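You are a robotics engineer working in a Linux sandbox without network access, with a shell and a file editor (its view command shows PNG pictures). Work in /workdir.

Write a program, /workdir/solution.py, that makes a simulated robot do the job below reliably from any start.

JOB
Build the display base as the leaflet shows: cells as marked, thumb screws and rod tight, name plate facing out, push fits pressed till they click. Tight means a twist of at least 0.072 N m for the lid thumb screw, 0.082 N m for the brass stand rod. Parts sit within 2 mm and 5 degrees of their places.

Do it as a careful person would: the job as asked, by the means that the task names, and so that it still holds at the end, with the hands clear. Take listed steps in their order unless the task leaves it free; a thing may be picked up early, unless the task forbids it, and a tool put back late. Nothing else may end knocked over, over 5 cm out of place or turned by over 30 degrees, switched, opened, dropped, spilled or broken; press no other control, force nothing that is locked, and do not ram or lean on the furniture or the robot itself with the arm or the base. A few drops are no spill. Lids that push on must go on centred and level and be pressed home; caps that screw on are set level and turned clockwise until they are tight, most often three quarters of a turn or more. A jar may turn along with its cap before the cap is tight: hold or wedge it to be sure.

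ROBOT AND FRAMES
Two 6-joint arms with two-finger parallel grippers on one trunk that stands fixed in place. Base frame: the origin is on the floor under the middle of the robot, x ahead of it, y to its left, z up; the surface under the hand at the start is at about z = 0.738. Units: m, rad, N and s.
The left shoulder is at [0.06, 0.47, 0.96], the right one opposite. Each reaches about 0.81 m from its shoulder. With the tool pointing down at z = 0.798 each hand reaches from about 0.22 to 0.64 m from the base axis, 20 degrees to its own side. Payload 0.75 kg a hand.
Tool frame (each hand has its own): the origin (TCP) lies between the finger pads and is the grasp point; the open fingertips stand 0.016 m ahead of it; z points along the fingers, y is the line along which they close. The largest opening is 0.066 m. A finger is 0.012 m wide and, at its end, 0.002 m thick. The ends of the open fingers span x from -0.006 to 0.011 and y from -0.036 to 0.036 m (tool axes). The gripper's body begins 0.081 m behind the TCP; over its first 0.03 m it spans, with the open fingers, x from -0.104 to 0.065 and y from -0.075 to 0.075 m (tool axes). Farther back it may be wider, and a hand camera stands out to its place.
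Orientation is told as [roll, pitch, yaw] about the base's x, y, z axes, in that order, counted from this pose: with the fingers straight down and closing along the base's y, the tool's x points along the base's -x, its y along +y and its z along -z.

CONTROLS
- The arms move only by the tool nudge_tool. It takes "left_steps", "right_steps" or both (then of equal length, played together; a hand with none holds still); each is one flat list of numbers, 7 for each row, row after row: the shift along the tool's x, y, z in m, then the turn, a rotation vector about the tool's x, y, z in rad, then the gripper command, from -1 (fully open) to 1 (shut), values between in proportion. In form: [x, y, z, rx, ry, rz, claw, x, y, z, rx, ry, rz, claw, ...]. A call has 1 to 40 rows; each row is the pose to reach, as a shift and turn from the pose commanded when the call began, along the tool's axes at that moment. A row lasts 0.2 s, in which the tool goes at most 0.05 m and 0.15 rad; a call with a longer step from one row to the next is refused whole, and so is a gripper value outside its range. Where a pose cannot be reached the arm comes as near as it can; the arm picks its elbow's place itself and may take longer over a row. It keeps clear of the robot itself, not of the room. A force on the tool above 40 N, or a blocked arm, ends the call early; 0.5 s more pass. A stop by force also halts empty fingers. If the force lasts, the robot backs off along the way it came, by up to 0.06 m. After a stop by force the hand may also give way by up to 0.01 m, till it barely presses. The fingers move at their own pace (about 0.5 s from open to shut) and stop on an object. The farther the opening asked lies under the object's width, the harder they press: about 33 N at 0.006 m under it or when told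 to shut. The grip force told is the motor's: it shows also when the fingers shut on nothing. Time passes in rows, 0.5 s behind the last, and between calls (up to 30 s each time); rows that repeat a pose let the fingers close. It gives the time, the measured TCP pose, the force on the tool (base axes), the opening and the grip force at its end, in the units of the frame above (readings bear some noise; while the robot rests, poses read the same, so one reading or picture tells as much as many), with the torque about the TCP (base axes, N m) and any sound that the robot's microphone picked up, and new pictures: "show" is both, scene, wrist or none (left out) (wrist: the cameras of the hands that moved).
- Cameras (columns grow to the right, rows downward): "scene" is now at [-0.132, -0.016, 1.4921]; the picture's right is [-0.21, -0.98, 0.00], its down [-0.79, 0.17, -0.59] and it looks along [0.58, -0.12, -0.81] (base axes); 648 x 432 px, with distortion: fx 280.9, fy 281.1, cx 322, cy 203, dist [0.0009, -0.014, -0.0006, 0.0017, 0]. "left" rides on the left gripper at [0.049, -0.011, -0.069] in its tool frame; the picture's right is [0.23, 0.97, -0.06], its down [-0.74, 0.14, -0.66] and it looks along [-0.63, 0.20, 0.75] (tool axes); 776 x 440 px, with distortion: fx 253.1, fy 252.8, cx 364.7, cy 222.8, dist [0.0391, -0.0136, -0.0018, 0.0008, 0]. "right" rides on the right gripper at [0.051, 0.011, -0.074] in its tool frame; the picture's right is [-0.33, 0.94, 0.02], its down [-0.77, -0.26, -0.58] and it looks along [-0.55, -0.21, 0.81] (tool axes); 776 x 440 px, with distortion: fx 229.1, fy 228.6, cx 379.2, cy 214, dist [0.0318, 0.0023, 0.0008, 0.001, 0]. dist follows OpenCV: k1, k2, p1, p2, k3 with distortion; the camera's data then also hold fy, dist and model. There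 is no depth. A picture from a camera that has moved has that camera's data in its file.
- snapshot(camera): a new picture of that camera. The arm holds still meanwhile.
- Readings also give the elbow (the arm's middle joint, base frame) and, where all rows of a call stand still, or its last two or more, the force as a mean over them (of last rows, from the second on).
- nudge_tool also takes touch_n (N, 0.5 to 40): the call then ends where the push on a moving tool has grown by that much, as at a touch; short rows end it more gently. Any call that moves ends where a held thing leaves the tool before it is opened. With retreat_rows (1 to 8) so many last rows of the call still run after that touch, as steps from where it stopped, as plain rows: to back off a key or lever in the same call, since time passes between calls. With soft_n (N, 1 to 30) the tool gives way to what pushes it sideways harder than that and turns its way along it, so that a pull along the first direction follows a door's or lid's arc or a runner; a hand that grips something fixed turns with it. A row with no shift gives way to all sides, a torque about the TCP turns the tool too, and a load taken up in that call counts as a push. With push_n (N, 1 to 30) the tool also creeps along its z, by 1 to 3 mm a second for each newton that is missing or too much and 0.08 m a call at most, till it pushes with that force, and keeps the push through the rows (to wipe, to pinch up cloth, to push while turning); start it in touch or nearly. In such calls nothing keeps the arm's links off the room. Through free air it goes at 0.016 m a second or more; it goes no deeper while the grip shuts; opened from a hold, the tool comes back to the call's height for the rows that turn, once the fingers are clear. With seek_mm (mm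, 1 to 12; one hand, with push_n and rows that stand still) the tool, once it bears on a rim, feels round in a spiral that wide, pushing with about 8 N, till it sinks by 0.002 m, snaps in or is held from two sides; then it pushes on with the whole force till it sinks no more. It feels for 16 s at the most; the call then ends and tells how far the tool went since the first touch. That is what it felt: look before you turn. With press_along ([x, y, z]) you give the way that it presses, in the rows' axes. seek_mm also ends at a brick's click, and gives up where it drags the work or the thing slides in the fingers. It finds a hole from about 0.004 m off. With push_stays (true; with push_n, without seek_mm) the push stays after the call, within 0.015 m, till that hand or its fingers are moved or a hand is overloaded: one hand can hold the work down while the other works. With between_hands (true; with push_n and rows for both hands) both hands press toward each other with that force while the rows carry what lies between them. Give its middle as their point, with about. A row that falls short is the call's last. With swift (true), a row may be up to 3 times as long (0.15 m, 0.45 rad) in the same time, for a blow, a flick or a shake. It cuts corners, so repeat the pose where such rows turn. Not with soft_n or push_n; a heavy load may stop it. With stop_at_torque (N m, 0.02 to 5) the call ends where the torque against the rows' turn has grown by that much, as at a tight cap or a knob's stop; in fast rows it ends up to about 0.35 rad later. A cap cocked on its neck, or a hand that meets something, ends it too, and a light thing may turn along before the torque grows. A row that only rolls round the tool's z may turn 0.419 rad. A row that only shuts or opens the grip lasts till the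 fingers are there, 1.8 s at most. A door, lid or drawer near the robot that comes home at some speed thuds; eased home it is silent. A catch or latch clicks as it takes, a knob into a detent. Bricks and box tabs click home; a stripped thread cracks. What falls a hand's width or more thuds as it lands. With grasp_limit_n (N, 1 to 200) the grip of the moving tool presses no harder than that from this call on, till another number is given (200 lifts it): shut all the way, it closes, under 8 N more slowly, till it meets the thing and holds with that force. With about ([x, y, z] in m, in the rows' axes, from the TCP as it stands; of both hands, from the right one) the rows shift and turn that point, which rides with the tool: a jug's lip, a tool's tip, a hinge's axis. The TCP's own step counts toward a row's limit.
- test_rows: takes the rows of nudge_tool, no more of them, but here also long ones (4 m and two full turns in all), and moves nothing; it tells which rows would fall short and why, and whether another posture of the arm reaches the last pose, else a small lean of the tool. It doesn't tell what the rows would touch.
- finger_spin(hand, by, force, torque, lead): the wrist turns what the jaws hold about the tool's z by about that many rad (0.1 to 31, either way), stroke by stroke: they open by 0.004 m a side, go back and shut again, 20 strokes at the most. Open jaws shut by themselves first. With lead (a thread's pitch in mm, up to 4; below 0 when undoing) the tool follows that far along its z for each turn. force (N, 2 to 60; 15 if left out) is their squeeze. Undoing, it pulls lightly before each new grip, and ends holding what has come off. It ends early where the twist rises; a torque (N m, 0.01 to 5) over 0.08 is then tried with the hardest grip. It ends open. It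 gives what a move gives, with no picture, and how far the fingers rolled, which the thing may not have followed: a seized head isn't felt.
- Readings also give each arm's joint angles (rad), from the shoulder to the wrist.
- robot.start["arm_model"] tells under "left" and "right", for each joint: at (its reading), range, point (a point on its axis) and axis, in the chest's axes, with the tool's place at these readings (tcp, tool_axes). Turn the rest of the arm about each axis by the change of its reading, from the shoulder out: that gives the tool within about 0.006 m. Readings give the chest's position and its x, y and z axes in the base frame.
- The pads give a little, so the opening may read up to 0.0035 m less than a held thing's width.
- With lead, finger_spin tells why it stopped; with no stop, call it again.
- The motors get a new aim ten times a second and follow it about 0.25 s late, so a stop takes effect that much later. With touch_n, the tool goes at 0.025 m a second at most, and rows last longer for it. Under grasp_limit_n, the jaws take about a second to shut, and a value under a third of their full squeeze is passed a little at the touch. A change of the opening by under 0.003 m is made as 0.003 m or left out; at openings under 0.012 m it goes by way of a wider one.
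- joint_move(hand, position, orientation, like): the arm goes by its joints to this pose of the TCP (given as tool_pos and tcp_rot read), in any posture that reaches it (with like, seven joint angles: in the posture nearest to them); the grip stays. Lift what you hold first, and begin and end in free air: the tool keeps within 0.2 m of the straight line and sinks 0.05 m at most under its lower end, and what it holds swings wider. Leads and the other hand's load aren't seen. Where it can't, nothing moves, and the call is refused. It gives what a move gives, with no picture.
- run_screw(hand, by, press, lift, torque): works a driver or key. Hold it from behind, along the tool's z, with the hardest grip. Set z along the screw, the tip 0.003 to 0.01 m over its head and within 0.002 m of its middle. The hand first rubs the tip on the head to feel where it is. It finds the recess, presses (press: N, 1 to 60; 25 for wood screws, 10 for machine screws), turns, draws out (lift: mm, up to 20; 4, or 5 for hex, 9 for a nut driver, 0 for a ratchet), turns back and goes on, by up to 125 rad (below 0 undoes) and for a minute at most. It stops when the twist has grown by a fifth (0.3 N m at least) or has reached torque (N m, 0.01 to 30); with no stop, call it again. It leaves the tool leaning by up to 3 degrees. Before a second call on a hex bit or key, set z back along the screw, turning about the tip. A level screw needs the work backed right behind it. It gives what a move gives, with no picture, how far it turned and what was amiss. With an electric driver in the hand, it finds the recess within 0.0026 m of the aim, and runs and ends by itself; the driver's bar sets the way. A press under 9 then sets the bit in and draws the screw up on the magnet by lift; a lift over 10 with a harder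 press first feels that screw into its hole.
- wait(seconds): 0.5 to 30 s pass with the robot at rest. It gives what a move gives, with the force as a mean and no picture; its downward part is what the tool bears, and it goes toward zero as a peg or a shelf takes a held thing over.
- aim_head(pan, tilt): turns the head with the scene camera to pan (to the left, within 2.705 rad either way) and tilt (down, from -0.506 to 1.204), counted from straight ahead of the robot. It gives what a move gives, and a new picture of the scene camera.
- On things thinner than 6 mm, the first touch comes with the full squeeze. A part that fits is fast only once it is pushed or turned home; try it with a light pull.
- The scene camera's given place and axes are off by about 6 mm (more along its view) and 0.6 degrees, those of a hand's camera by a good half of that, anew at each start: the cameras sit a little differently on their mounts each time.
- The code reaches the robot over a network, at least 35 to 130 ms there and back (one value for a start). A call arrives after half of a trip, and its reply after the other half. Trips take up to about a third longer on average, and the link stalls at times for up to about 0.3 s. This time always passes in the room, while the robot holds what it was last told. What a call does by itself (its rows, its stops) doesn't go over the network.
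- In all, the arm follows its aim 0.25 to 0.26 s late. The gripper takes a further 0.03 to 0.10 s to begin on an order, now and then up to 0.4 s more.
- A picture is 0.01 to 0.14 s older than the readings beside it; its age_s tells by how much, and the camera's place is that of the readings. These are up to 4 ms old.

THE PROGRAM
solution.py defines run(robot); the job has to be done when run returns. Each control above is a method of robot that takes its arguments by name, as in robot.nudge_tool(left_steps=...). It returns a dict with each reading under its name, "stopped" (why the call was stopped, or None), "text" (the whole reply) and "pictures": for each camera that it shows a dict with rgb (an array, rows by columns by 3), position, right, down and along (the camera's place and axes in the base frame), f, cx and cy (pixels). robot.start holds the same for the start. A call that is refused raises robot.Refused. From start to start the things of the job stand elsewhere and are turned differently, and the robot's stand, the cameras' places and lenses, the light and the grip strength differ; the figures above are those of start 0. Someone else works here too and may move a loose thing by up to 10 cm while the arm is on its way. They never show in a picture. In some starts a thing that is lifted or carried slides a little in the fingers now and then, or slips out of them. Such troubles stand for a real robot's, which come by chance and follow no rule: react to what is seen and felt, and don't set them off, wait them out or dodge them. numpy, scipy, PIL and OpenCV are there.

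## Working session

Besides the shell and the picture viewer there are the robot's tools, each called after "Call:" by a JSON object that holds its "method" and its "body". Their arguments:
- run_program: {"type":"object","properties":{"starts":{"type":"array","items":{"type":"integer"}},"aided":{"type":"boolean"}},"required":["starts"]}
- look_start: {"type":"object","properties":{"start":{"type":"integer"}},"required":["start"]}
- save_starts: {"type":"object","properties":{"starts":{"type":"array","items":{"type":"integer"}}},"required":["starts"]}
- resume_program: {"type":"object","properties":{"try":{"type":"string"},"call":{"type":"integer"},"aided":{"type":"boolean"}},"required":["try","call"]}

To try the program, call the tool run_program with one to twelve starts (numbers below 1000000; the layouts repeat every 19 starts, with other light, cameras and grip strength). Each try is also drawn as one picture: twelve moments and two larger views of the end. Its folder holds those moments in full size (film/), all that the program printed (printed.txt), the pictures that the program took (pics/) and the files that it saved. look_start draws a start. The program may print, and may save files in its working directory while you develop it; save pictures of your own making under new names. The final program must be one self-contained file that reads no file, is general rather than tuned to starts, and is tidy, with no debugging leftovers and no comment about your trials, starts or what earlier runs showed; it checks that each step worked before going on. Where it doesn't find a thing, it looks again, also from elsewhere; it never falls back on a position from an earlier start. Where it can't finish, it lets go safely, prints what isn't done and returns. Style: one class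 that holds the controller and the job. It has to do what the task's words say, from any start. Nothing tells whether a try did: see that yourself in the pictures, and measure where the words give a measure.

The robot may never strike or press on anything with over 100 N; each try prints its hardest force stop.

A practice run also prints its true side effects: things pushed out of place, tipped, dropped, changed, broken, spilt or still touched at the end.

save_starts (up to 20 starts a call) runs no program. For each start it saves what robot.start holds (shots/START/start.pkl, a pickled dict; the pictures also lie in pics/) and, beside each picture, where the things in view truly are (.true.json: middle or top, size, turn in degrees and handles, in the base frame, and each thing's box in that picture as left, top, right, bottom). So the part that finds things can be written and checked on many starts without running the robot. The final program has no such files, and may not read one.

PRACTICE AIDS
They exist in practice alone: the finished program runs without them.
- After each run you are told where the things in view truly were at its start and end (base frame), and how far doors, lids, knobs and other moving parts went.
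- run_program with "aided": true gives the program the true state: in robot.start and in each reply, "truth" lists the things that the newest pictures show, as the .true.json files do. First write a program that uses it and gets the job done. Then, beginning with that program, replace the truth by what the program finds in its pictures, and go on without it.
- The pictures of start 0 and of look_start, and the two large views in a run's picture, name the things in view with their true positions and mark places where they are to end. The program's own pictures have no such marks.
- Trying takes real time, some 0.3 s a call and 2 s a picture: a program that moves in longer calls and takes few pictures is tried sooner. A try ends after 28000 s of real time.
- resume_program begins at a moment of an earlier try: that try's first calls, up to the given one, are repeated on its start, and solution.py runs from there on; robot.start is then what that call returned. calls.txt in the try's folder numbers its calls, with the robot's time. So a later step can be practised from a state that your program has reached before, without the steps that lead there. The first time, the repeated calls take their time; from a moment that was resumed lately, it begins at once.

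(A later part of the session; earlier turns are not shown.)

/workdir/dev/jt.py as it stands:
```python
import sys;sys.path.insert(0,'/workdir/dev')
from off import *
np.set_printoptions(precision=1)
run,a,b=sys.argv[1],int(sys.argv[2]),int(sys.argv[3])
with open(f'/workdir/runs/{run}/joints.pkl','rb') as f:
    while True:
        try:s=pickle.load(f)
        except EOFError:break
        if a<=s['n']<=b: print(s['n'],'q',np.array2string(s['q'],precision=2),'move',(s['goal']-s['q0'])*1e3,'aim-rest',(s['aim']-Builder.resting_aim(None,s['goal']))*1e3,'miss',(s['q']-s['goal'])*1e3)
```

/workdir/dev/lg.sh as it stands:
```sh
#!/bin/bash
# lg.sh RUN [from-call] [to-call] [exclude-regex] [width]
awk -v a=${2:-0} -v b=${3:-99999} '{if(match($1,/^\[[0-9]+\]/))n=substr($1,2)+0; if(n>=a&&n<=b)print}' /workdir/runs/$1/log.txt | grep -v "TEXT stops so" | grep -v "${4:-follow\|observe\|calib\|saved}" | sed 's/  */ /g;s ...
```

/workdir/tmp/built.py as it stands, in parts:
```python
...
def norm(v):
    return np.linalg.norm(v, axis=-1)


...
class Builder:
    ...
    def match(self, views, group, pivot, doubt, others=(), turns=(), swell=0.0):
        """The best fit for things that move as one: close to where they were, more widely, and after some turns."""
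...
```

```bash
cd /workdir && cat src/a_geom.py; cat src/c_models.py
```

```text
"""Builds the display base with two soft arms, guided by their hand cameras.

Every thing has a small solid model. Fitting its edges to a picture tells where the
hand truly is, where a loose part lies and how a held part sits in the fingers.
"""
import copy
import itertools
import math
import re
from types import SimpleNamespace as Record

import cv2
import numpy as np
from scipy import ndimage
from scipy.linalg import block_diag
from scipy.spatial import ConvexHull
from scipy.spatial.transform import Rotation

MM = 0.001
DEG = math.pi / 180
UP = np.array([0.0, 0.0, 1.0])


# ---------------------------------------------------------------- poses

def rx(a):
    c, s = math.cos(a), math.sin(a)
    return np.array([[1, 0, 0], [0, c, -s], [0, s, c]])


def ry(a):
    c, s = math.cos(a), math.sin(a)
    return np.array([[c, 0, s], [0, 1, 0], [-s, 0, c]])


def rz(a):
    c, s = math.cos(a), math.sin(a)
    return np.array([[c, -s, 0], [s, c, 0], [0, 0, 1]])


def turn(vector):
    return cv2.Rodrigues(np.array(vector, float))[0]


def turn_vector(R):
    return Rotation.from_matrix(R[:3, :3]).as_rotvec()


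def norm(v):
    return np.linalg.norm(v, axis=-1)


def unit(v):
    return v / (norm(v)[..., None] + 1e-12)


def turn_onto(a, b):
    """The shortest turn that takes the unit vector a onto b."""
    axis = np.cross(a, b)
    return turn(unit(axis) * math.atan2(norm(axis), a @ b))


def wrap(angle):
    return (angle + math.pi) % (2 * math.pi) - math.pi


def pose(R=None, p=(0, 0, 0)):
    T = np.eye(4)
    T[:3, 3] = p
    if R is not None:
        T[:3, :3] = R[:3, :3]
    return T


def inv(T):
    return pose(T[:3, :3].T, -T[:3, :3].T @ T[:3, 3])


def apply(T, points):
    return np.asarray(points) @ T[:3, :3].T + T[:3, 3]


def shifted(T, shift):
    return pose(T, T[:3, 3] + shift)


def stepped(T, step):
    """T shifted, and turned about its own origin, both in the outer frame's axes."""
    return pose(turn(step[3:6]) @ T[:3, :3], T[:3, 3] + step[:3])


def step_between(A, B):
    return np.r_[B[:3, 3] - A[:3, 3], turn_vector(B[:3, :3] @ A[:3, :3].T)]


# ---------------------------------------------------------------- arms

HANDS = ("left", "right")
POINTING_DOWN = np.diag([-1.0, 1.0, -1.0])
SHOULDER = {"left": np.array([0.06, 0.47, 0.96]), "right": np.array([0.06, -0.47, 0.96])}
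UPPER_ARM = np.array([0.05955, 0.0, 0.3])
FOREARM = 0.3
WRIST_TO_TCP = 0.1998
JOINT_LOW = np.array([-3.0, -1.7, 0.42, -2.6, 0.2, -3.03])
JOINT_HIGH = np.array([3.0, 1.2, 2.9, 2.6, 2.15, 3.03])


def arm_frames(hand, q):
    """The tool's pose and the arm's Jacobian at the joint angles q."""
    waist = rz(q[0])
    upper = waist @ ry(q[1])
    fore = upper @ ry(q[2])
    rolled = fore @ rz(q[3])
    R = rolled @ ry(q[4]) @ rz(q[5])
    elbow = SHOULDER[hand] + upper @ UPPER_ARM
    wrist = elbow + FOREARM * fore[:, 2]
    tcp = wrist + WRIST_TO_TCP * R[:, 2]
    axes = np.array([UP, waist[:, 1], waist[:, 1], fore[:, 2], rolled[:, 1], R[:, 2]])
    points = np.array([SHOULDER[hand], SHOULDER[hand], elbow, wrist, wrist, wrist])
    return pose(R, tcp), np.c_[np.cross(axes, tcp - points), axes].T


def forward(hand, q):
    return arm_frames(hand, q)[0]


def joints_for(hand, T):
    """The joint angles (elbow up) for a pose of the tool; beyond its length the arm is stretched out."""
    x, y, z = T[:3, 3] - WRIST_TO_TCP * T[:3, 2] - SHOULDER[hand]
    upper, kink = math.hypot(*UPPER_ARM), math.atan2(UPPER_ARM[0], UPPER_ARM[2])
    cosine = (x * x + y * y + z * z - upper ** 2 - FOREARM ** 2) / (2 * upper * FOREARM)
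    bend, waist = math.acos(min(1.0, max(-1.0, cosine))), math.atan2(y, x)
    lean = math.atan2(math.hypot(x, y), z) - math.atan2(FOREARM * math.sin(bend), upper + FOREARM * cosine)
    W = (rz(waist) @ ry(lean + bend)).T @ T[:3, :3]
    return np.array([waist, lean - kink, bend + kink, math.atan2(W[1, 2], W[0, 2]),
                     math.acos(min(1.0, W[2, 2])), math.atan2(W[2, 1], -W[2, 0])])


def weight_torques(q):
    """About what the arm's own weight asks of each joint (N m)."""
    fore = q[1] + q[2]
    along, across = math.cos(q[4]), math.sin(q[4])
    hand = 0.47 * (math.sin(fore) * along + math.cos(fore) * math.cos(q[3]) * across)
    elbow = 3.73 * math.sin(fore) + hand
    return np.array([0, 6.14 * math.sin(q[1]) + 1.05 * math.cos(q[1]) + elbow, elbow,
                     -0.47 * math.sin(fore) * math.sin(q[3]) * across,
                     0.47 * (math.sin(fore) * math.cos(q[3]) * along + math.cos(fore) * across), 0])


def read_pose(reply, hand):
    roll, pitch, yaw = reply[hand + "_tcp_rot"]
    return pose(rz(yaw) @ ry(pitch) @ rx(roll) @ POINTING_DOWN, reply[hand + "_tool_pos"])


# ---------------------------------------------------------------- the kit, in mm before its scale
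# The kit's frame: origin under the box's middle, x to the right, y away from the robot, z up.

BAYS = (-28, 0, 28)
TABLE_LEVEL = -9
RACK_HOLES = ((150, -106.3), (150, -58.1))
ROD_STAND = (-345.1, 48.8)


def finger_shapes(side):
    """One finger in the tool's axes, with the inner edge of its tip at y = 0."""
    cuts = [(15.2, -0.9, 8.5, 0, 2), (-40.8, -22.3, 21.2, 5.6, 22), (-54, -27, 30, 7, 27), (-86, -21, 25, 10, 27)]
    shapes = []
    for front, back in zip(cuts, cuts[1:]):
        shape = block("finger", (0, 1), (0, 1), (0, 1), sharp=not shapes)
        shape.corners = np.array([(cut[1 + i], side * cut[3 + j], cut[0])
                                  for i in (0, 1) for j in (0, 1) for cut in (back, front)], float)
        shapes.append(shape)
    return shapes


FINGERS = {side: solid(finger_shapes(side), 1) for side in (-1, 1)}
HAND_BODY = solid([block("finger", (-24, 24), (-75, 75), (-100, -73)), block("finger", (38, 70), (-40, 40), (-100, -64)),
                   block("finger", (-104, 45), (-30, 30), (-140, -92)), block("finger", (-35, 35), (-35, 35), (-230, -100))], 1)
TIP = np.array([3.8, 0, 16.2]) * MM


def fingers_at(T, width):
    return [(model, T @ pose(p=(0, side * width / 2, 0))) for side, model in FINGERS.items()]


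def hand_at(T, width):
    """All of a hand that can touch; the pads stand a millimetre beyond the fingers that are seen."""
    return fingers_at(T @ pose(p=MM * UP), width) + [(HAND_BODY, T)]


def slotted(stuff, x, y, length, width, zs):
    """A block with a slot for the name plate."""
    return [block("black", span(x, 63), span(y, 3.8), paint(zs[1])),
            *(block(stuff, span(x, length), (y + k * 1.9, y + k * width / 2), zs) for k in (-1, 1)),
            *(block(stuff, (x + k * 31.5, x + k * length / 2), span(y, 3.8), zs) for k in (-1, 1))]


def box_shapes():
    shapes = [block("pine", (-95, 95), (-60, 60), (0, 8), sharp=False),
              block("brass", (-7, 7), (-7, 7), (8, 29)), drum("black", 0, 0, 3, paint(29)),
              block("holder", (-71, -13), (-42, 42), (8, 12))]
    for k in (-1, 1):
        shapes += [block("pine", (-95, 95), (55 * k, 60 * k), (0, 34)),
                   block("pine", (90 * k, 95 * k), (-55, 55), (0, 34)),
                   block("pine", (74 * k, 90 * k), (-8, 8), (8, 29)), drum("black", 82 * k, 0, 2.45, paint(29)),
                   block("pine", (80 * k, 90 * k), (45, 55), (8, 29)),
                   block("pine", (80 * k, 90 * k), (-55, -45), (8, 29)),
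                   drum("white", 41 - 19 * k, 32 * k, 3, (8, 14)),
                   drum("grey", 41 + 19 * k, 32 * k, 4.5, (8, 14)),
                   drum("grey", 41 + 19 * k, 32 * k, 2, (14, 20), sharp=False)]
    for y in BAYS:
        shapes += [block("unknown", (-16.2, -13.2), span(y, 12), (12, 20.7)),
                   block("unknown", (-70.8, -67.8), span(y, 12), (12, 20.7)),
                   block("holder", (-45, -39), span(y - 8.7, 2.4), (12, 17), sharp=False),
                   block("holder", (-45, -39), span(y + 8.7, 2.4), (12, 17), sharp=False)]
    return shapes


def mat_shapes():
    shapes = [block("mat", (-400, 400), (-170, 130), (TABLE_LEVEL, 0)),
              block("table", (-600, 600), (-220, 400), (-60, TABLE_LEVEL), sharp=False),
              block("beech", (138, 162), (-120.3, -44.1), (0, 14)),
              *slotted("beech", 245, -120, 72, 12, (0, 8.3)),
              block("beech", span(ROD_STAND[0], 30), span(ROD_STAND[1], 30), (0, 26.7))]
    shapes += [drum("black", x, y, 2.65, paint(14)) for x, y in RACK_HOLES]
    shapes += [block("beech", (-210, -181.3), span(y + k * 7.2, 3.8), (0, 2.4)) for y in (-23.3, -69.2, -115) for k in (-1, 1)]
    shapes += [block("beech", (-320.4, -280.6), span(y, 6), (0, 8)) for y in (-102, -48.3)]
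    return shapes


PART_SHAPES = {
    "cell": [drum("blue", 0, 0, 6.93, (-24.5, 9.8)), drum("copper", 0, 0, 6.93, (9.8, 23.6)),
             drum("steel", 0, 0, 2.5, (23.8, 25), sharp=False)],
    "board": [block("green", (-26, 26), (-38, 38), (0, 2)),
              drum("unknown", -19, -32, 2.3, paint(2)), drum("unknown", 19, 32, 2.1, paint(2)),
              block("steel", (-3.9, 13.9), (-24.9, -7.1), (2, 12)), drum("steel", 5, -16, 2.6, (12, 32)),
              block("black", (-15, 9), (12, 24), (2, 3.3)), block("brass", (-10, 4), (17, 19), (3.3, 8.9)),
              block("black", (14, 22), (-2, 8), (2, 3.4)), drum("black", -17, -10, 2.9, (2, 8.6))],
    "flasher": [block("red", (-13, 13), (-7, 7), (0, 9.9)), block("black", (-6, 6), (-3, 3), (9.9, 10.6))],
    "lid": [block("walnut", (-89.6, 89.6), (-54.6, 54.6), (0, 5)),
            drum("brass", 0, 0, 12.9, (5, 17.9)), drum("black", 0, 0, 3.1, paint(17.9)),
            drum("black", -52, 32, 3.6, (5, 13)), drum("black", 52, 32, 3.6, (5, 13)),
            drum("unknown", -82, 0, 2.5, paint(5)), drum("unknown", 82, 0, 2.5, paint(5)),
            drum("unknown", 46, -16, 4, paint(5)),
            *slotted("walnut", -37, -40, 70, 10, (5, 13))],
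    "screw": [drum("brass", 0, 0, 2.4, (0, 12)), drum("brass", 0, 0, 5, (12, 16)), drum("brass", 0, 0, 8, (16, 23.5)),
              drum("brass", 0, 0, 7, (23.5, 24))],
    "lamp": [drum("chrome", 0, 0, 9, (0, 17), sharp=False), drum("steel", 0, 0, 9, paint(17)),
             drum("white", 0, 0, 6.6, (17, 18), sharp=False), drum("white", 0, 0, 4.5, (18, 20), sharp=False)],
    "cap": [drum("black", 0, 0, 10, (0, 14)), drum("grey", 0, 0, 7.1, (14, 15.2))],
    "plate": [block("brass", (-31, 31), (-1.5, 1.5), (0, 24))],
    "rod": [drum("brass", 0, 0, 2.5, (0, 24.6)), drum("brass", 0, 0, 5.9, (24.6, 124.5)),
            drum("brass", 0, 0, 3.6, (124.5, 133.6))],
    "mount": [drum("grey", 0, 0, 10.3, (0, 16)), drum("grey", 0, 0, 16, (16, 19)), drum("brass", 0, 0, 2.9, (19, 26.5))],
}
COUNTS = {**dict.fromkeys(PART_SHAPES, 1), "cell": 3, "screw": 2, "lamp": 2}
# By which colours a loose part is first noticed, and at which heights they show.
MAIN_COLOURS = {"lid": (["walnut"], (5, 12)), "board": (["green"], (3, 11)), "mount": (["grey"], (12, 19)),
                "rod": (["brass"], (6, 50, 80)), "cell": (["blue", "copper"], (7, 14)), "flasher": (["red"], (6, 13)),
                "cap": (["black", "grey"], (5, 13)), "lamp": (["white"], (10, 17, 22)), "screw": (["brass"], (8, 15)),
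                "plate": (["brass"], (3, 10, 18))}
# In how many turns about its z axis a part looks and fits the same.
ROUND = 24
SYMMETRY = {**dict.fromkeys(PART_SHAPES, ROUND), "board": 1, "flasher": 2, "lid": 1, "plate": 1}
# Where a part is gripped: the point, the closing directions about z (degrees), its width, how far the tips pass it.
GRIPS = {
    "cell": [((0, 0, z), (0,), 14, (4.5, 3)) for z in (-11, 11, 0)],
    "board": [((5, -16, 7), (0, 90, 180, 270), 17.8, (3.5, 2, 0.5))],
    "flasher": [((0, 0, 5), (0,), 14, (3.5, 2, 0.5)), ((0, 0, 5), (90,), 26, (3.5, 2, 0.5))],
    "lid": [((0, 0, 11.5), range(0, 360, 15), 25.8, (5, 3, 1.5))],
    "screw": [((0, 0, 20), (0,), 15.8, (5, 3.5))],
    "lamp": [((0, 0, 10), (0,), 18, (6, 3.5))],
    "cap": [((0, 0, 8), (0,), 20, (5, 3))],
    "plate": [*(((x, 0, 18), (0, 180), 3, (6.5, 4)) for x in (0, -14, 14)), ((0, 0, 16), (90, 270), 62, (-2.5, -3.5, -4.5))],
    "rod": [((0, 0, z), (0,), 11.8, (9, 3.5)) for z in (50, 65, 85, 110)],
    "mount": [((0, 0, 17.5), (0,), 32, (6, 3.5))],
}
# Further grips, only good for getting a part out of a cramped place.
SPARE_GRIPS = {
    "cell": [((0, 0, z), (0,), 14, (3, 1.5)) for z in (-5, 5, -17, 17, -22, 21)],
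    "board": [((5, -16, 22), range(0, 360, 30), 5.2, (6, 2))],
    "flasher": [((x, 0, 6), (0,), 14, (3, 1, -0.5)) for x in (0, -6, 6, -11, 11)],
    "screw": [((0, 0, z), (0,), width, (3, 1.5)) for z, width in ((17, 15.8), (23, 15.8), (4, 4.6))],
    "lamp": [((0, 0, 13), (0,), 18, (3, 1))],
    "cap": [((0, 0, 11), (0,), 20, (3, 1))],
    "plate": [((x, 0, 18), (0, 180), 3, (4, 0)) for x in (-26, 26)],
    "rod": [((0, 0, z), (0,), 11.8, (4, 2)) for z in (45, 70)],
    "mount": [((0, 0, 23), (0,), 5.8, (3, 1.5)), ((0, 0, 7), (0,), 20.6, (4, 2))],
}
# Where the fingertips press a part home, in the same form.
PRESSES = {
    "cell": [((-6.9, 0, 0), (0,), 4, (0,))],
    "board": [((5, -16, 32), range(0, 360, 30), 0, (0,))],
    "flasher": [((0, 0, 10.6), range(0, 180, 30), 0, (0,))],
    "lamp": [((0, 0, 17), (0,), 13.5, (0,))],
    "cap": [((0, 0, 15.2), (0,), 4, (0,))],
    "mount": [((0, 0, 19), (0,), 12, (0,))],
}
# Between which pitches of the hand (degrees) its camera hardly sees where a part's tip is, and how much that weighs.
BLIND_PITCHES = {"screw": (0, 65, 1.5), "rod": (5, 180, 0.8)}
# At which heights a threaded part can be turned, its width there and the most turns that it may take.
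THREADS = {"screw": Record(heights=(21.5,), width=15.8, turns=9), "rod": Record(heights=(108, 85, 62), width=11.8, turns=14)}
# How a part goes in: how far above its place it first touches, below which height it has found its way,
# and how hard it is pressed while it is still held (N).
FITS = {kind: Record(rim=rim * MM, inside=inside * MM, force=force) for kind, rim, inside, force in (
    ("cell", 8.7, 6.5, 9), ("board", 6, 3.5, 27), ("flasher", 5.5, 2, 27), ("lid", 16.5, 2, 6), ("screw", 12.3, 9, 0),
    ("lamp", 7.9, 6.3, 11), ("cap", 10, 7, 13), ("plate", 7.7, 2.5, 11), ("rod", 24, 14, 0), ("mount", 8.8, 6.3, 15))}
# How a close fit is dragged in: the height at which its lower edge touches, how far it leans (degrees),
# from where to where it is dragged, and in which of its own directions that can be done.
DRAGS = {kind: Record(level=level * MM, lean=lean * DEG, start=start * MM, end=end * MM, ways=unit(np.array(ways)))
         for kind, level, lean, start, end, ways in (
    ("lid", 8.3, 2, -1.5, 5, ((3, 5), (-3, 5), (3, -5), (-3, -5))),
    ("screw", 12.5, 8, -2.5, 1, ((-1, 0), (1, 0), (-1, 0), (0, 1), (0, -1))),
    ("plate", 10.2, 4, -2, 3, ((1, 0), (-1, 0))),
    ("rod", 24.6, 8, -2.5, 1, ((1, 0), (0, 1), (1, 0), (0, -1), (-1, 0))))}
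# The leaflet's steps: the part, what it goes on and its place there.
STEPS = [Record(kind=kind, support=support, place=place) for kind, support, place in (
    *(("cell", "box", pose(ry(math.pi / 2), (-42, y, 19))) for y in BAYS),
    ("board", "box", pose(p=(41, 0, 14))),
    ("flasher", "board", pose(p=(-3, 18, 3.3))),
    ("lid", "box", pose(p=(0, 0, 29))),
    *(("screw", "lid", pose(p=(x, 0, -7.5))) for x in (82, -82)),
    *(("lamp", "lid", pose(p=(x, 32, 5))) for x in (-52, 52)),
    ("cap", "board", pose(p=(5, -16, 22))),
    ("plate", "lid", pose(p=(-37, -40, 5))),
    ("rod", "lid", pose(p=(0, 0, -6.7))),
    ("mount", "rod", pose(p=(0, 0, 124.5))))]
# The turns that lay a part on the faces on which it can rest, the usual one first;
# threaded parts are put down on the second.
UPRIGHT, ON_SIDE, ON_HEAD = np.eye(3), ry(math.pi / 2), ry(math.pi)
FACES = {"cell": [ON_SIDE], "board": [UPRIGHT], "lid": [UPRIGHT], "rod": [UPRIGHT, ON_SIDE],
         "flasher": [UPRIGHT, rx(math.pi / 2), ON_HEAD], "plate": [UPRIGHT, rx(-math.pi / 2), rx(math.pi / 2)],
         "screw": [ON_SIDE, ry(70 * DEG), ON_HEAD], "lamp": [UPRIGHT, ON_SIDE], "cap": [UPRIGHT, ON_SIDE, ON_HEAD],
         "mount": [UPRIGHT, ry(70 * DEG), ry(150 * DEG)]}


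def rest_poses(kind, model, face, turns):
    """The poses of a part that rests on one face on the level 0, with its middle over the origin."""
    upright = abs(face[2, 2]) > 0.99
    T = pose(face, -face @ model.middle)
    T = shifted(T, -apply(T, model.frame)[:, 2].min() * UP)
    return [pose(rz(2 * math.pi * k / turns)) @ T for k in range(max(turns // SYMMETRY[kind], 1) if upright else turns)]
```

```bash
cd /workdir && ls runs/039_start44 runs/039_start44/film; python dev/jt.py 039_start44 0 42 | cut -c1-220; bash dev/lg.sh 039_start44 0 42 | cut -c1-200
```

```text
runs/039_start44:
built.py
calls.txt
crops
film
film.png
joints.pkl
log.txt
pics
printed.txt
sends.pkl
solution.py
state_106.pkl
state_117.pkl
state_129.pkl
state_141.pkl
state_152.pkl
state_156.pkl
state_168.pkl
state_179.pkl
state_190.pkl
state_201.pkl
state_212.pkl
state_216.pkl
state_228.pkl
state_257.pkl
state_268.pkl
state_279.pkl
state_291.pkl
state_295.pkl
state_327.pkl
state_34.pkl
state_45.pkl
state_56.pkl
state_67.pkl
state_79.pkl
state_90.pkl
state_94.pkl
state_s106.pkl
state_s117.pkl
state_s129.pkl
state_s141.pkl
state_s152.pkl
state_s168.pkl
state_s179.pkl
state_s190.pkl
state_s201.pkl
state_s212.pkl
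state_s228.pkl
state_s257.pkl
state_s268.pkl
state_s279.pkl
state_s291.pkl
state_s34.pkl
state_s45.pkl
state_s56.pkl
state_s67.pkl
state_s79.pkl
state_s90.pkl
v
views_106.pkl
views_117.pkl
views_129.pkl
views_141.pkl
views_152.pkl
views_168.pkl
views_179.pkl
views_190.pkl
views_201.pkl
views_212.pkl
views_228.pkl
views_257.pkl
views_268.pkl
views_279.pkl
views_291.pkl
views_34.pkl
views_45.pkl
views_56.pkl
views_67.pkl
views_79.pkl
views_90.pkl

runs/039_start44/film:
00_0s.png
01_29s.png
02_60s.png
03_92s.png
04_170s.png
05_230s.png
06_343s.png
07_430s.png
08_552s.png
09_681s.png
10_850s.png
11_1055s.png
4 q [ 0.7   0.32  1.44 -0.36  1.4  -1.66] move [1396.3  714.2 -637.3 -364.2  -74.8 -965.2] aim-rest [ 2.7 13.  -7.  -2.9 -2.7 -3.6] miss [-2.7 -1.1 -2.9  4.5  1.1 -4.2]
6 q [0.41 0.67 0.96 0.24 1.46 1.87] move [-290.8  351.4 -472.   600.9   46.2 3537.4] aim-rest [-2.7 15.6 -7.   2.8  2.7  3.6] miss [-0.9  0.3 -4.5  1.2  5.9 -2.7]
8 q [ 0.79 -0.03  2.01  0.06  1.    2.45] move [ 377.5 -701.6 1048.7 -179.1 -460.2  569. ] aim-rest [ 2.7 -9.7  7.  -2.6 -2.9  3.6] miss [ 3.5  1.4 -0.2 -5.6  3.7 10.4]
10 q [-0.13 -0.03  2.06  0.48  1.38  0.91] move [ -922.9    -4.     52.8   416.2   379.4 -1539.1] aim-rest [ -2.7 -10.3   7.    3.    3.1  -3.6] miss [ 0.4  1.5 -1.7  1.6  0.4  1.2]
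12 q [-0.08  0.11  1.86 -0.1   1.53 -0.32] move [   55.1   137.1  -199.4  -582.1   145.7 -1226.5] aim-rest [ 2.7 10.6 -7.  -2.6  3.2 -3.6] miss [ 0.1  1.4 -3.   2.6  1.4 -1.7]
14 q [-0.51  0.55  1.2   0.2   1.83  0.11] move [-435.3  446.5 -656.7  301.   302.   431.9] aim-rest [-2.7 14.4 -7.   2.7  3.3  3.6] miss [-1.  -1.4  1.3 -0.7 -0.4 -1.3]
16 q [-0.08  0.31  1.51 -0.02  1.13 -2.71] move [  432.   -243.3   296.9  -218.5  -697.5 -2824.1] aim-rest [  2.7 -12.9   7.   -2.5  -2.9  -3.6] miss [ 2.5 -2.9  5.5 -2.7 -3.3  2.1]
18 q [ 0.37  0.05  2.03 -0.41  0.59 -2.51] move [ 445.7 -257.8  529.7 -383.  -544.2  196.7] aim-rest [  2.7 -10.4   7.   -2.7  -3.3   3.6] miss [ 1.5  2.  -2.   0.1  5.3  3.1]
20 q [ 0.46  0.72  0.82 -0.13  1.91 -1.21] move [   94.8   674.  -1213.9   272.7  1323.7  1306.8] aim-rest [ 2.5 15.6 -7.   2.7  3.1  3.6] miss [-0.1 -1.9  1.   2.2 -1.9 -5.8]
22 q [-0.64 -0.4   2.08  0.04  1.53 -0.62] move [-1112.9 -1127.2  1267.1   169.2  -386.6   584.2] aim-rest [-2.7 -6.6  7.   2.5 -2.7  3.6] miss [ 5.2  3.  -2.3 -3.   2.2  5.1]
23 q [-1.16  0.46  1.23  0.3   1.29  1.44] move [-1557.7   989.1  -935.8   307.2  -225.9  1007.3] aim-rest [-2.7 14.2 -7.   2.9 -2.8  3.6] miss [-0.9  0.2 -1.6  0.5  1.9 -2.5]
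25 q [-0.99  0.11  1.87  0.24  0.94  2.78] move [ 161.7 -360.   647.   -58.2 -352.5 1332.9] aim-rest [  2.7 -10.9   7.   -2.7  -3.    3.6] miss [ 0.8  6.5 -6.1 -1.2  4.9 -0.3]
27 q [-0.57  0.6   1.07  0.04  1.78  0.16] move [  419.    498.3  -803.3  -203.4   843.5 -2622.5] aim-rest [ 2.7 14.9 -7.  -2.5  3.1 -3.6] miss [ 2.7 -2.6  2.  -2.8 -3.3  4.6]
29 q [-0.58  0.75  0.77 -0.15  1.55 -1.56] move [   -8.7   149.8  -292.8  -188.   -230.1 -1710.2] aim-rest [-2.7 16.1 -7.  -2.6 -2.7 -3.6] miss [-0.7  2.2 -5.5 -1.  -0.8 -3. ]
31 q [-0.91  0.84  0.67  0.19  1.25 -2.91] move [ -323.2    82.8   -95.2   342.8  -305.  -1364.9] aim-rest [-2.7 16.4 -6.4  2.7 -3.2 -3.6] miss [ -0.2   6.3 -14.4  -1.4   8.5   5.6]
33 q [-1.01  0.72  0.85 -0.05  1.19 -1.86] move [ -99.  -117.2  178.6 -238.9  -63.4 1054.6] aim-rest [ -2.7 -16.1   7.   -2.6  -4.8   3.6] miss [-2.2 -3.3  7.9 -5.  -4.8  4.1]
35 q [ 0.41 -0.52  2.17 -0.02  1.53  0.55] move [ 1477.6 -1242.1  1323.1    53.4   339.   2374.4] aim-rest [-64.3  -2.7  -7.8 -20.5   2.1  34.4] miss [-64.3  -2.7  -7.8 -20.4   2.1  34.4]
38 q [ 0.43 -0.53  2.07 -0.03  1.66  0.51] move [   0.2   -0.3 -133.2    0.   133.5   -2.7] aim-rest [ 0.   5.6 -7.   1.2  2.6 -3.6] miss [ 19.4  -1.7  35.1  -6.9   4.5 -38.7]
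40 q [-1.26  0.73  1.1   0.37  1.42  1.16] move [-1690.8  1253.6  -964.9   393.9  -248.9   646.8] aim-rest [-2.7 15.6 -7.   2.9 -2.8  3.6] miss [ 0.8 -2.2 -0.8  0.2  1.8  2.4]
42 q [-1.11  0.44  1.61  0.11  0.83  2.56] move [ 150.  -289.   512.  -254.7 -593.  1399.3] aim-rest [  2.7 -13.5   7.   -2.6  -3.    3.6] miss [ 2.2  4.4 -3.2 -3.9  1.4  2.7]
[34] SEARCH 15 [('lid', 206, 30, 8), ('board', -373, -101, 14), ('mount', -53, 105, 13), ('rod', -319, 46, 64), ('cell', -281, -7, 6), ('cell', -407, -17, -2), ('cell', -191, -152, 6), ('fla
[34] MARKS [1, 1, 1]
[34] ===== 0 cell t 146 sim 92
[34] ROUTE cell True cpu 7
[34] PICK cell right cost 0.22 True [0 0 -10.2] 4.5 tilt [0, 0] at [-190.9 -152.1 6.2]
[36] >> press 0 [-735.5 -216.7 269.6] w 66.0 F [10.5 -16 5.7]
[37] grip 72.0 -> 66.0 0.1
```

View /workdir/runs/039_start44/film.png

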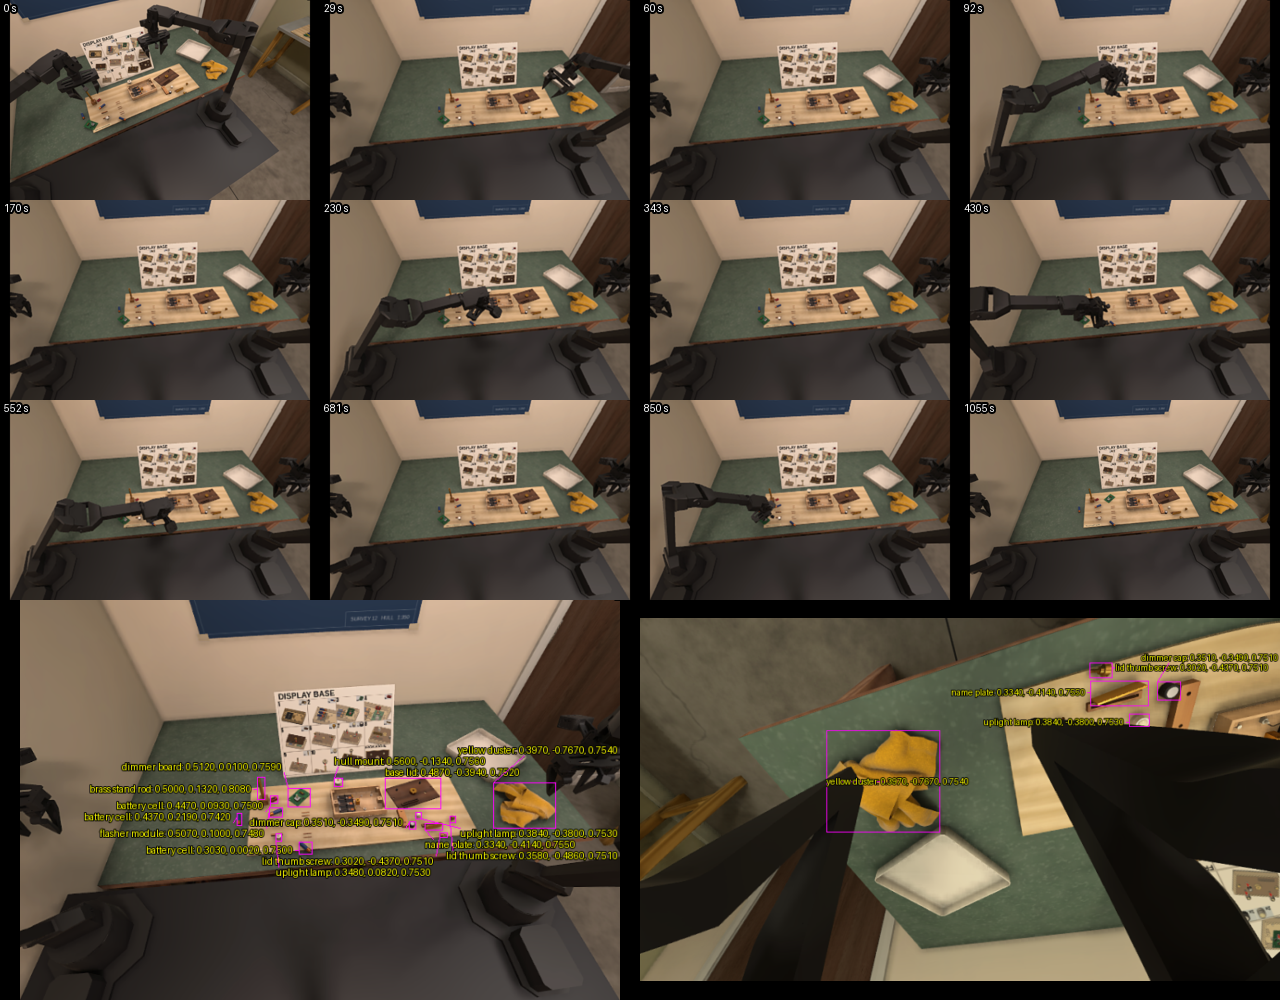

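```bash
cd /workdir && grep -n "^\[3[4-9]\]\|^\[4[0-7]\]" runs/039_start44/log.txt | cut -c1-260 | head -40; sed -n 1,6p runs/039_start44/calls.txt | cut -c1-300;  sed -n 35,38p runs/039_start44/calls.txt | cut -c1-300; grep -n "def find_leaflet" -A28 src/e_find.py
```

```text
31:[34] calib True [-0.2 -0.   0.2  0.  -0.1  0. ] scale 0.9253
33:[34] SEARCH 15 [('lid', 206, 30, 8), ('board', -373, -101, 14), ('mount', -53, 105, 13), ('rod', -319, 46, 64), ('cell', -281, -7, 6), ('cell', -407, -17, -2), ('cell', -191, -152, 6), ('flasher', -287, 53, 5), ('cap', 161, -106, 7), ('lamp', 192, -73, 9), 
34:[34] MARKS [1, 1, 1]
35:[34] ===== 0 cell t 146 sim 92
37:[34] ROUTE cell True cpu 7
38:[34] PICK cell right cost 0.22 True [  0.    0.  -10.2] 4.5 tilt [0, 0] at [-190.9 -152.1    6.2]
39:[35] follow l 26 to [-735.4 -212.9  285.9] miss [15.1  8.2  2.9  0.9 -0.8 -5.6] F [ 10.3 -15.7   4.6]
40:[35] SETBACK the left arm fell short halted<follow<travel<park<call_up<pick<fetch<place<build
41:[36] >> press 0 [-735.5 -216.7  269.6] w 66.0 F [ 10.5 -16.    5.7]
42:[37] grip 72.0 -> 66.0 0.1
43:[38] follow l 7 to [-734.7 -221.   315.7] miss [  0.7  -7.9 -10.1  -1.9  -1.2   3.3] F [ -1.5 -18.2 -14. ]
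44:[40] follow l 26 to [-179.4 -178.1  137.6] miss [-0.2  0.4  1.4  0.  -0.  -0.1] F [-2.7  7.5  0.2]
45:[41] observe mat 0.90 200 [-0.1 -0.6 -0. ] [-0. -0.  0.]
46:[42] follow l 16 to [-208.9 -164.2  132.7] miss [ 0.1  0.7 -1.3 -0.2  0.1  0.1] F [ 3.3 -6.5 -3.3]
47:[43] observe mat 0.75 216 [0.2 0.7 0.1] [0.1 0.  0.1]
48:[44] follow l 35 to [-203.7 -139.   141.2] miss [ 0.5  1.1  1.   0.1 -0.1  0.1] F [-5.   8.5 -1.1]
49:[45] observe mat 0.88 314 [ 0.1 -0.3  0. ] [-0.1 -0.1 -0.1]
51:[45] SEARCH 3 [('cell', -191, -152, 5)]
52:[45] ===== 0 cell t 203 sim 152
54:[45] ROUTE cell True cpu 7
55:[45] PICK cell right cost 0.17 True [  0.    0.  -10.2] 3.0 tilt [-1, 0] at [-190.8 -152.1    5.1]
56:[46] follow l 24 to [-735.2 -212.1  284. ] miss [15.3  9.   1.   0.8 -1.  -6. ] F [ 11.4 -15.7   3.3]
57:[46] SETBACK the left arm fell short halted<follow<travel<park<call_up<pick<fetch<place<build
58:[47] >> press 0 [-735.3 -215.7  267.7] w 66.0 F [ 11.6 -15.4   3.3]
1 2.4 s joint_move
2 4.5 s joint_move
3 5.9 s aim_head
4 12.3 s nudge_tool
5 12.5 s snapshot
6 21.0 s nudge_tool
35 127.9 s nudge_tool
36 128.9 s nudge_tool
37 130.0 s nudge_tool
38 132.2 s nudge_tool
40:def find_leaflet(view):
41-    """The leaflet that leans back behind the mat, as a list of obstacles."""
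42-    places, _, rgb = plan_view(view, (-0.4, 0.36), (-0.1, 0.42), TABLE_LEVEL * MM, 4 * MM)
43-    red = rgb[..., 0]
44-    bright = (red > 0.7 * np.median(red[places[..., 1] < 0.1])) & (places[..., 1] > 0.145)
45-    bright = ndimage.binary_opening(ndimage.binary_closing(bright, np.ones((1, 25))), np.ones((2, 15)))
46-    if not bright.any():
47-        return []
48-    low, high = places[bright].min(0), places[bright].max(0)
49-    board = solid([block("white", (low[0] / MM - 20, high[0] / MM + 20), (0, 60), (0, 330))], 1)
50-    return [(board, pose(rx(-33 * DEG), (0, low[1], low[2])))]
51-
52-
53-def ground(things, places):
54-    """The height of the things' top under each place."""
55-    sky = np.array([0, 0, 8.0])
56-    rays = unit(places.reshape(-1, 3) - sky)
57-    depth = cast(things, sky, rays)[0]
58-    return np.maximum(sky[2] + depth * rays[:, 2], TABLE_LEVEL * MM).reshape(places.shape[:-1])
59-
60-
61-def expect(view, things):
62-    """Notes in a view which stuff each pixel would show with only these things there, and how it would look."""
63-    rows, columns = view.valid.shape
64-    view.grid = np.stack(np.meshgrid(np.arange(0.0, columns, 2), np.arange(0.0, rows, 2)), -1)
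65-    hits = cast([*things, *view.cover], view.pose[:3, 3], rays_through(view, view.grid.reshape(-1, 2)))
66-    view.depth, view.stuff = (a.reshape(view.grid.shape[:2]) for a in hits[:2])
67-    view.depth[ndimage.binary_dilation(view.stuff == STUFF["finger"], iterations=5) | ~view.valid[::2, ::2]] = 0
68-    view.tints = TINTS.astype(np.float32)
```

```bash
cd /workdir && cat > tmp/y1.py <<'E'
import glob,pickle,re,sys,os
import numpy as np
np.set_printoptions(precision=2,suppress=True,linewidth=200)
rows={}
for d in sorted(glob.glob('runs/03*_start*')):
    s=int(d.split('start')[-1])
    try: L=open(d+'/log.txt').read().splitlines()
    except: continue
    for l in L:
        m=re.match(r'\[(\d+)\] follow (\w) \d+ to \[(.*?)\] miss \[(.*?)\] F \[(.*?)\]',l)
        if m:
            p,miss,F=[np.array(x.split(),float) for x in m.groups()[2:]]
            if 265<p[2]<310 and abs(p[0])>330 and p[1]<-100: rows.setdefault((s%19,m.group(2)),[]).append(np.r_[p,np.linalg.norm(miss[:3]),F])
for k in sorted(rows): r=np.array(rows[k]);print(k,len(r),np.median(r,0),r[:,3].max().round(1))
E
python tmp/y1.py; ls shots | head -40; sed -n 1,38p src/e_find.py
```

```text
(0, 'l') 17 [-660.6  -217.8   283.1     1.24    3.7     1.2     1.2 ] 2.0
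(0, 'r') 19 [ 507.4  -289.3   282.4     1.17    2.9    -2.2     0.9 ] 2.3
(1, 'l') 19 [-682.  -202.7  282.9    1.1    3.7    1.1    1.6] 4.8
(1, 'r') 21 [ 485.3  -277.3   282.8     0.88    3.9    -3.      1.4 ] 1.9
(2, 'l') 12 [-607.5  -178.2   282.95    1.      3.35    1.25    1.4 ] 2.4
(2, 'r') 14 [ 561.5  -207.3   283.4     1.22    3.35   -2.4     0.85] 2.2
(3, 'l') 12 [-726.5  -201.1   283.15    0.77    3.9     1.15    1.5 ] 1.1
(3, 'r') 15 [ 440.9  -214.8   283.6     1.21    2.8    -2.5     1.2 ] 2.3
(4, 'l') 9 [-720.5 -242.5  282.5    1.4    3.2    1.6    1.3] 1.9
(4, 'r') 10 [ 447.7  -186.65  283.6     1.61    2.75   -2.2     0.9 ] 2.9
(5, 'l') 11 [-602.5  -190.8   282.8     0.95    3.2     0.4     0.8 ] 1.6
(5, 'r') 15 [ 563.9  -288.3   282.8     0.95    3.3    -2.7     1.1 ] 5.8
(6, 'l') 37 [-735.2  -213.7   284.4    17.04   10.    -15.4     3.5 ] 18.0
(6, 'r') 8 [ 438.9  -219.2   283.1     0.85    3.8    -2.15    0.75] 1.3
(7, 'l') 12 [-618.65 -241.8   282.65    1.36    3.75    1.5     1.55] 2.9
(7, 'r') 15 [ 551.5  -262.    282.4     1.32    3.6    -2.8     0.9 ] 1.9
(8, 'l') 12 [-723.7  -196.6   283.05    1.34    3.5     1.2     1.6 ] 1.8
(8, 'r') 14 [ 447.1  -223.65  282.55    1.13    3.2    -2.6     1.45] 1.7
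(9, 'l') 14 [-585.75 -159.85  283.05    1.08    3.65    1.3     1.45] 3.4
(9, 'r') 16 [ 583.5  -191.8   282.8     0.96    3.25   -2.5     1.55] 3.3
(10, 'l') 4 [-693.3  -203.8   282.6     1.41    3.75    1.2     1.4 ] 1.6
(10, 'r') 7 [ 472.1  -259.8   283.4     1.12    3.8    -2.4     1.6 ] 1.9
(11, 'l') 11 [-614.3  -255.1   282.7     0.97    3.6     1.2     1.2 ] 4.1
(11, 'r') 14 [ 550.65 -144.7   282.55    1.22    3.2    -2.35    1.3 ] 3.9
(12, 'l') 7 [-622.1  -260.8   283.4     0.97    3.2     0.8     1.4 ] 1.7
(12, 'r') 9 [ 547.7  -219.3   282.2     2.06    3.6    -2.5     1.5 ] 3.2
(13, 'l') 8 [-586.   -179.5   282.95    1.33    3.5     1.3     1.35] 7.2
(13, 'r') 8 [ 581.8  -251.15  282.8     0.87    3.35   -2.5     1.3 ] 1.4
(14, 'l') 8 [-650.85 -236.4   282.7     0.95    3.1     1.15    1.2 ] 1.3
(14, 'r') 10 [ 519.8  -256.    283.25    1.37    3.3    -2.95    1.7 ] 2.2
(15, 'l') 10 [-547.75 -323.    283.55    1.45    4.1     1.35    1.65] 3.6
(15, 'r') 12 [ 619.3  -224.    282.75    0.66    3.5    -2.75    1.3 ] 2.4
(16, 'l') 8 [-643.25 -232.25  283.4     1.21    3.8     1.3     1.85] 1.7
(16, 'r') 9 [ 527.   -243.4   283.4     1.05    3.9    -2.5     1.6 ] 1.9
(17, 'l') 10 [-686.15 -166.15  283.4     1.13    3.7     0.95    1.9 ] 1.9
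(17, 'r') 13 [ 480.8  -260.8   282.6     0.81    3.6    -2.7     1.4 ] 7.7
(18, 'l') 6 [-660.15 -155.95  282.8     0.63    3.35    1.35    1.2 ] 1.2
(18, 'r') 7 [ 503.5  -279.2   281.5     1.63    3.7    -2.2     1.1 ] 2.4
0
1
10
11
12
13
14
15
16
17
18
19
2
3
4
5
6
7
8
9
# ---------------------------------------------------------------- finding things

def plan_view(view, xs, ys, z, pitch):
    """The picture as a map of the level z: the places of its cells, their pixels and their colours."""
    x, y = np.meshgrid(np.arange(*xs, pitch), np.arange(*ys, pitch))
    places = np.stack([x, y, np.full_like(x, z)], -1)
    pixels = project(view, places)
    return places, pixels, between_pixels(view.rgb, pixels)


def moved_view(view, T):
    return Record(**{**vars(view), "pose": T @ view.pose})


def find_kit(view):
    """Finds the bright oblong mat with the box from the head: the kit's pose, its scale and the share of edges met."""
    level, scale, pitch = 0.747, 0.96, 4 * MM
    size = np.array([800, 300]) * scale * MM / pitch
    guesses = []
    for yaw in np.arange(-130, -49, 2) * DEG:
        places, _, rgb = plan_view(moved_view(view, pose(rz(-yaw))), (-0.9, 0.9), (0, 0.9), level, pitch)
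        red = rgb[..., 0]
        inner, edge, outer = (cv2.boxFilter(red, -1, tuple((size + ring).astype(int) | 1), normalize=False)
                              for ring in (-14, 0, 14))
        score = (edge - inner) / (size.prod() - (size - 14).prod()) - (outer - edge) / ((size + 14).prod() - size.prod())
        score *= (abs(places[..., 0]) < 0.45) & (abs(places[..., 1] - 0.5) < 0.22)
        guesses.append((score.max(), yaw, places.reshape(-1, 3)[score.argmax()]))
    _, yaw, middle = max(guesses, key=lambda guess: guess[0])
    kit = pose(rz(yaw)) @ pose(p=middle + (0, 20 * MM, 0))
    models = solid(box_shapes(), scale), solid(mat_shapes(), scale)
    eye = view.pose[:3, 3]
    for rough in (1, 0.4):
        doubt = np.c_[spread((10, 6, 0), (0.4, 0.4, 1.5), kit), np.r_[0.025 * (kit[:3, 3] - eye), 0, 0, 0]]
        result = fit([view], [(model, kit) for model in models], [], kit[:3, 3], rough * doubt, 3)
        kit = result.move @ kit
    stretch = (eye[2] - level) / (eye[2] - kit[2, 3])
    return pose(rz(math.atan2(kit[1, 0], kit[0, 0])), eye + stretch * (kit[:3, 3] - eye)), scale * stretch, result.share
```

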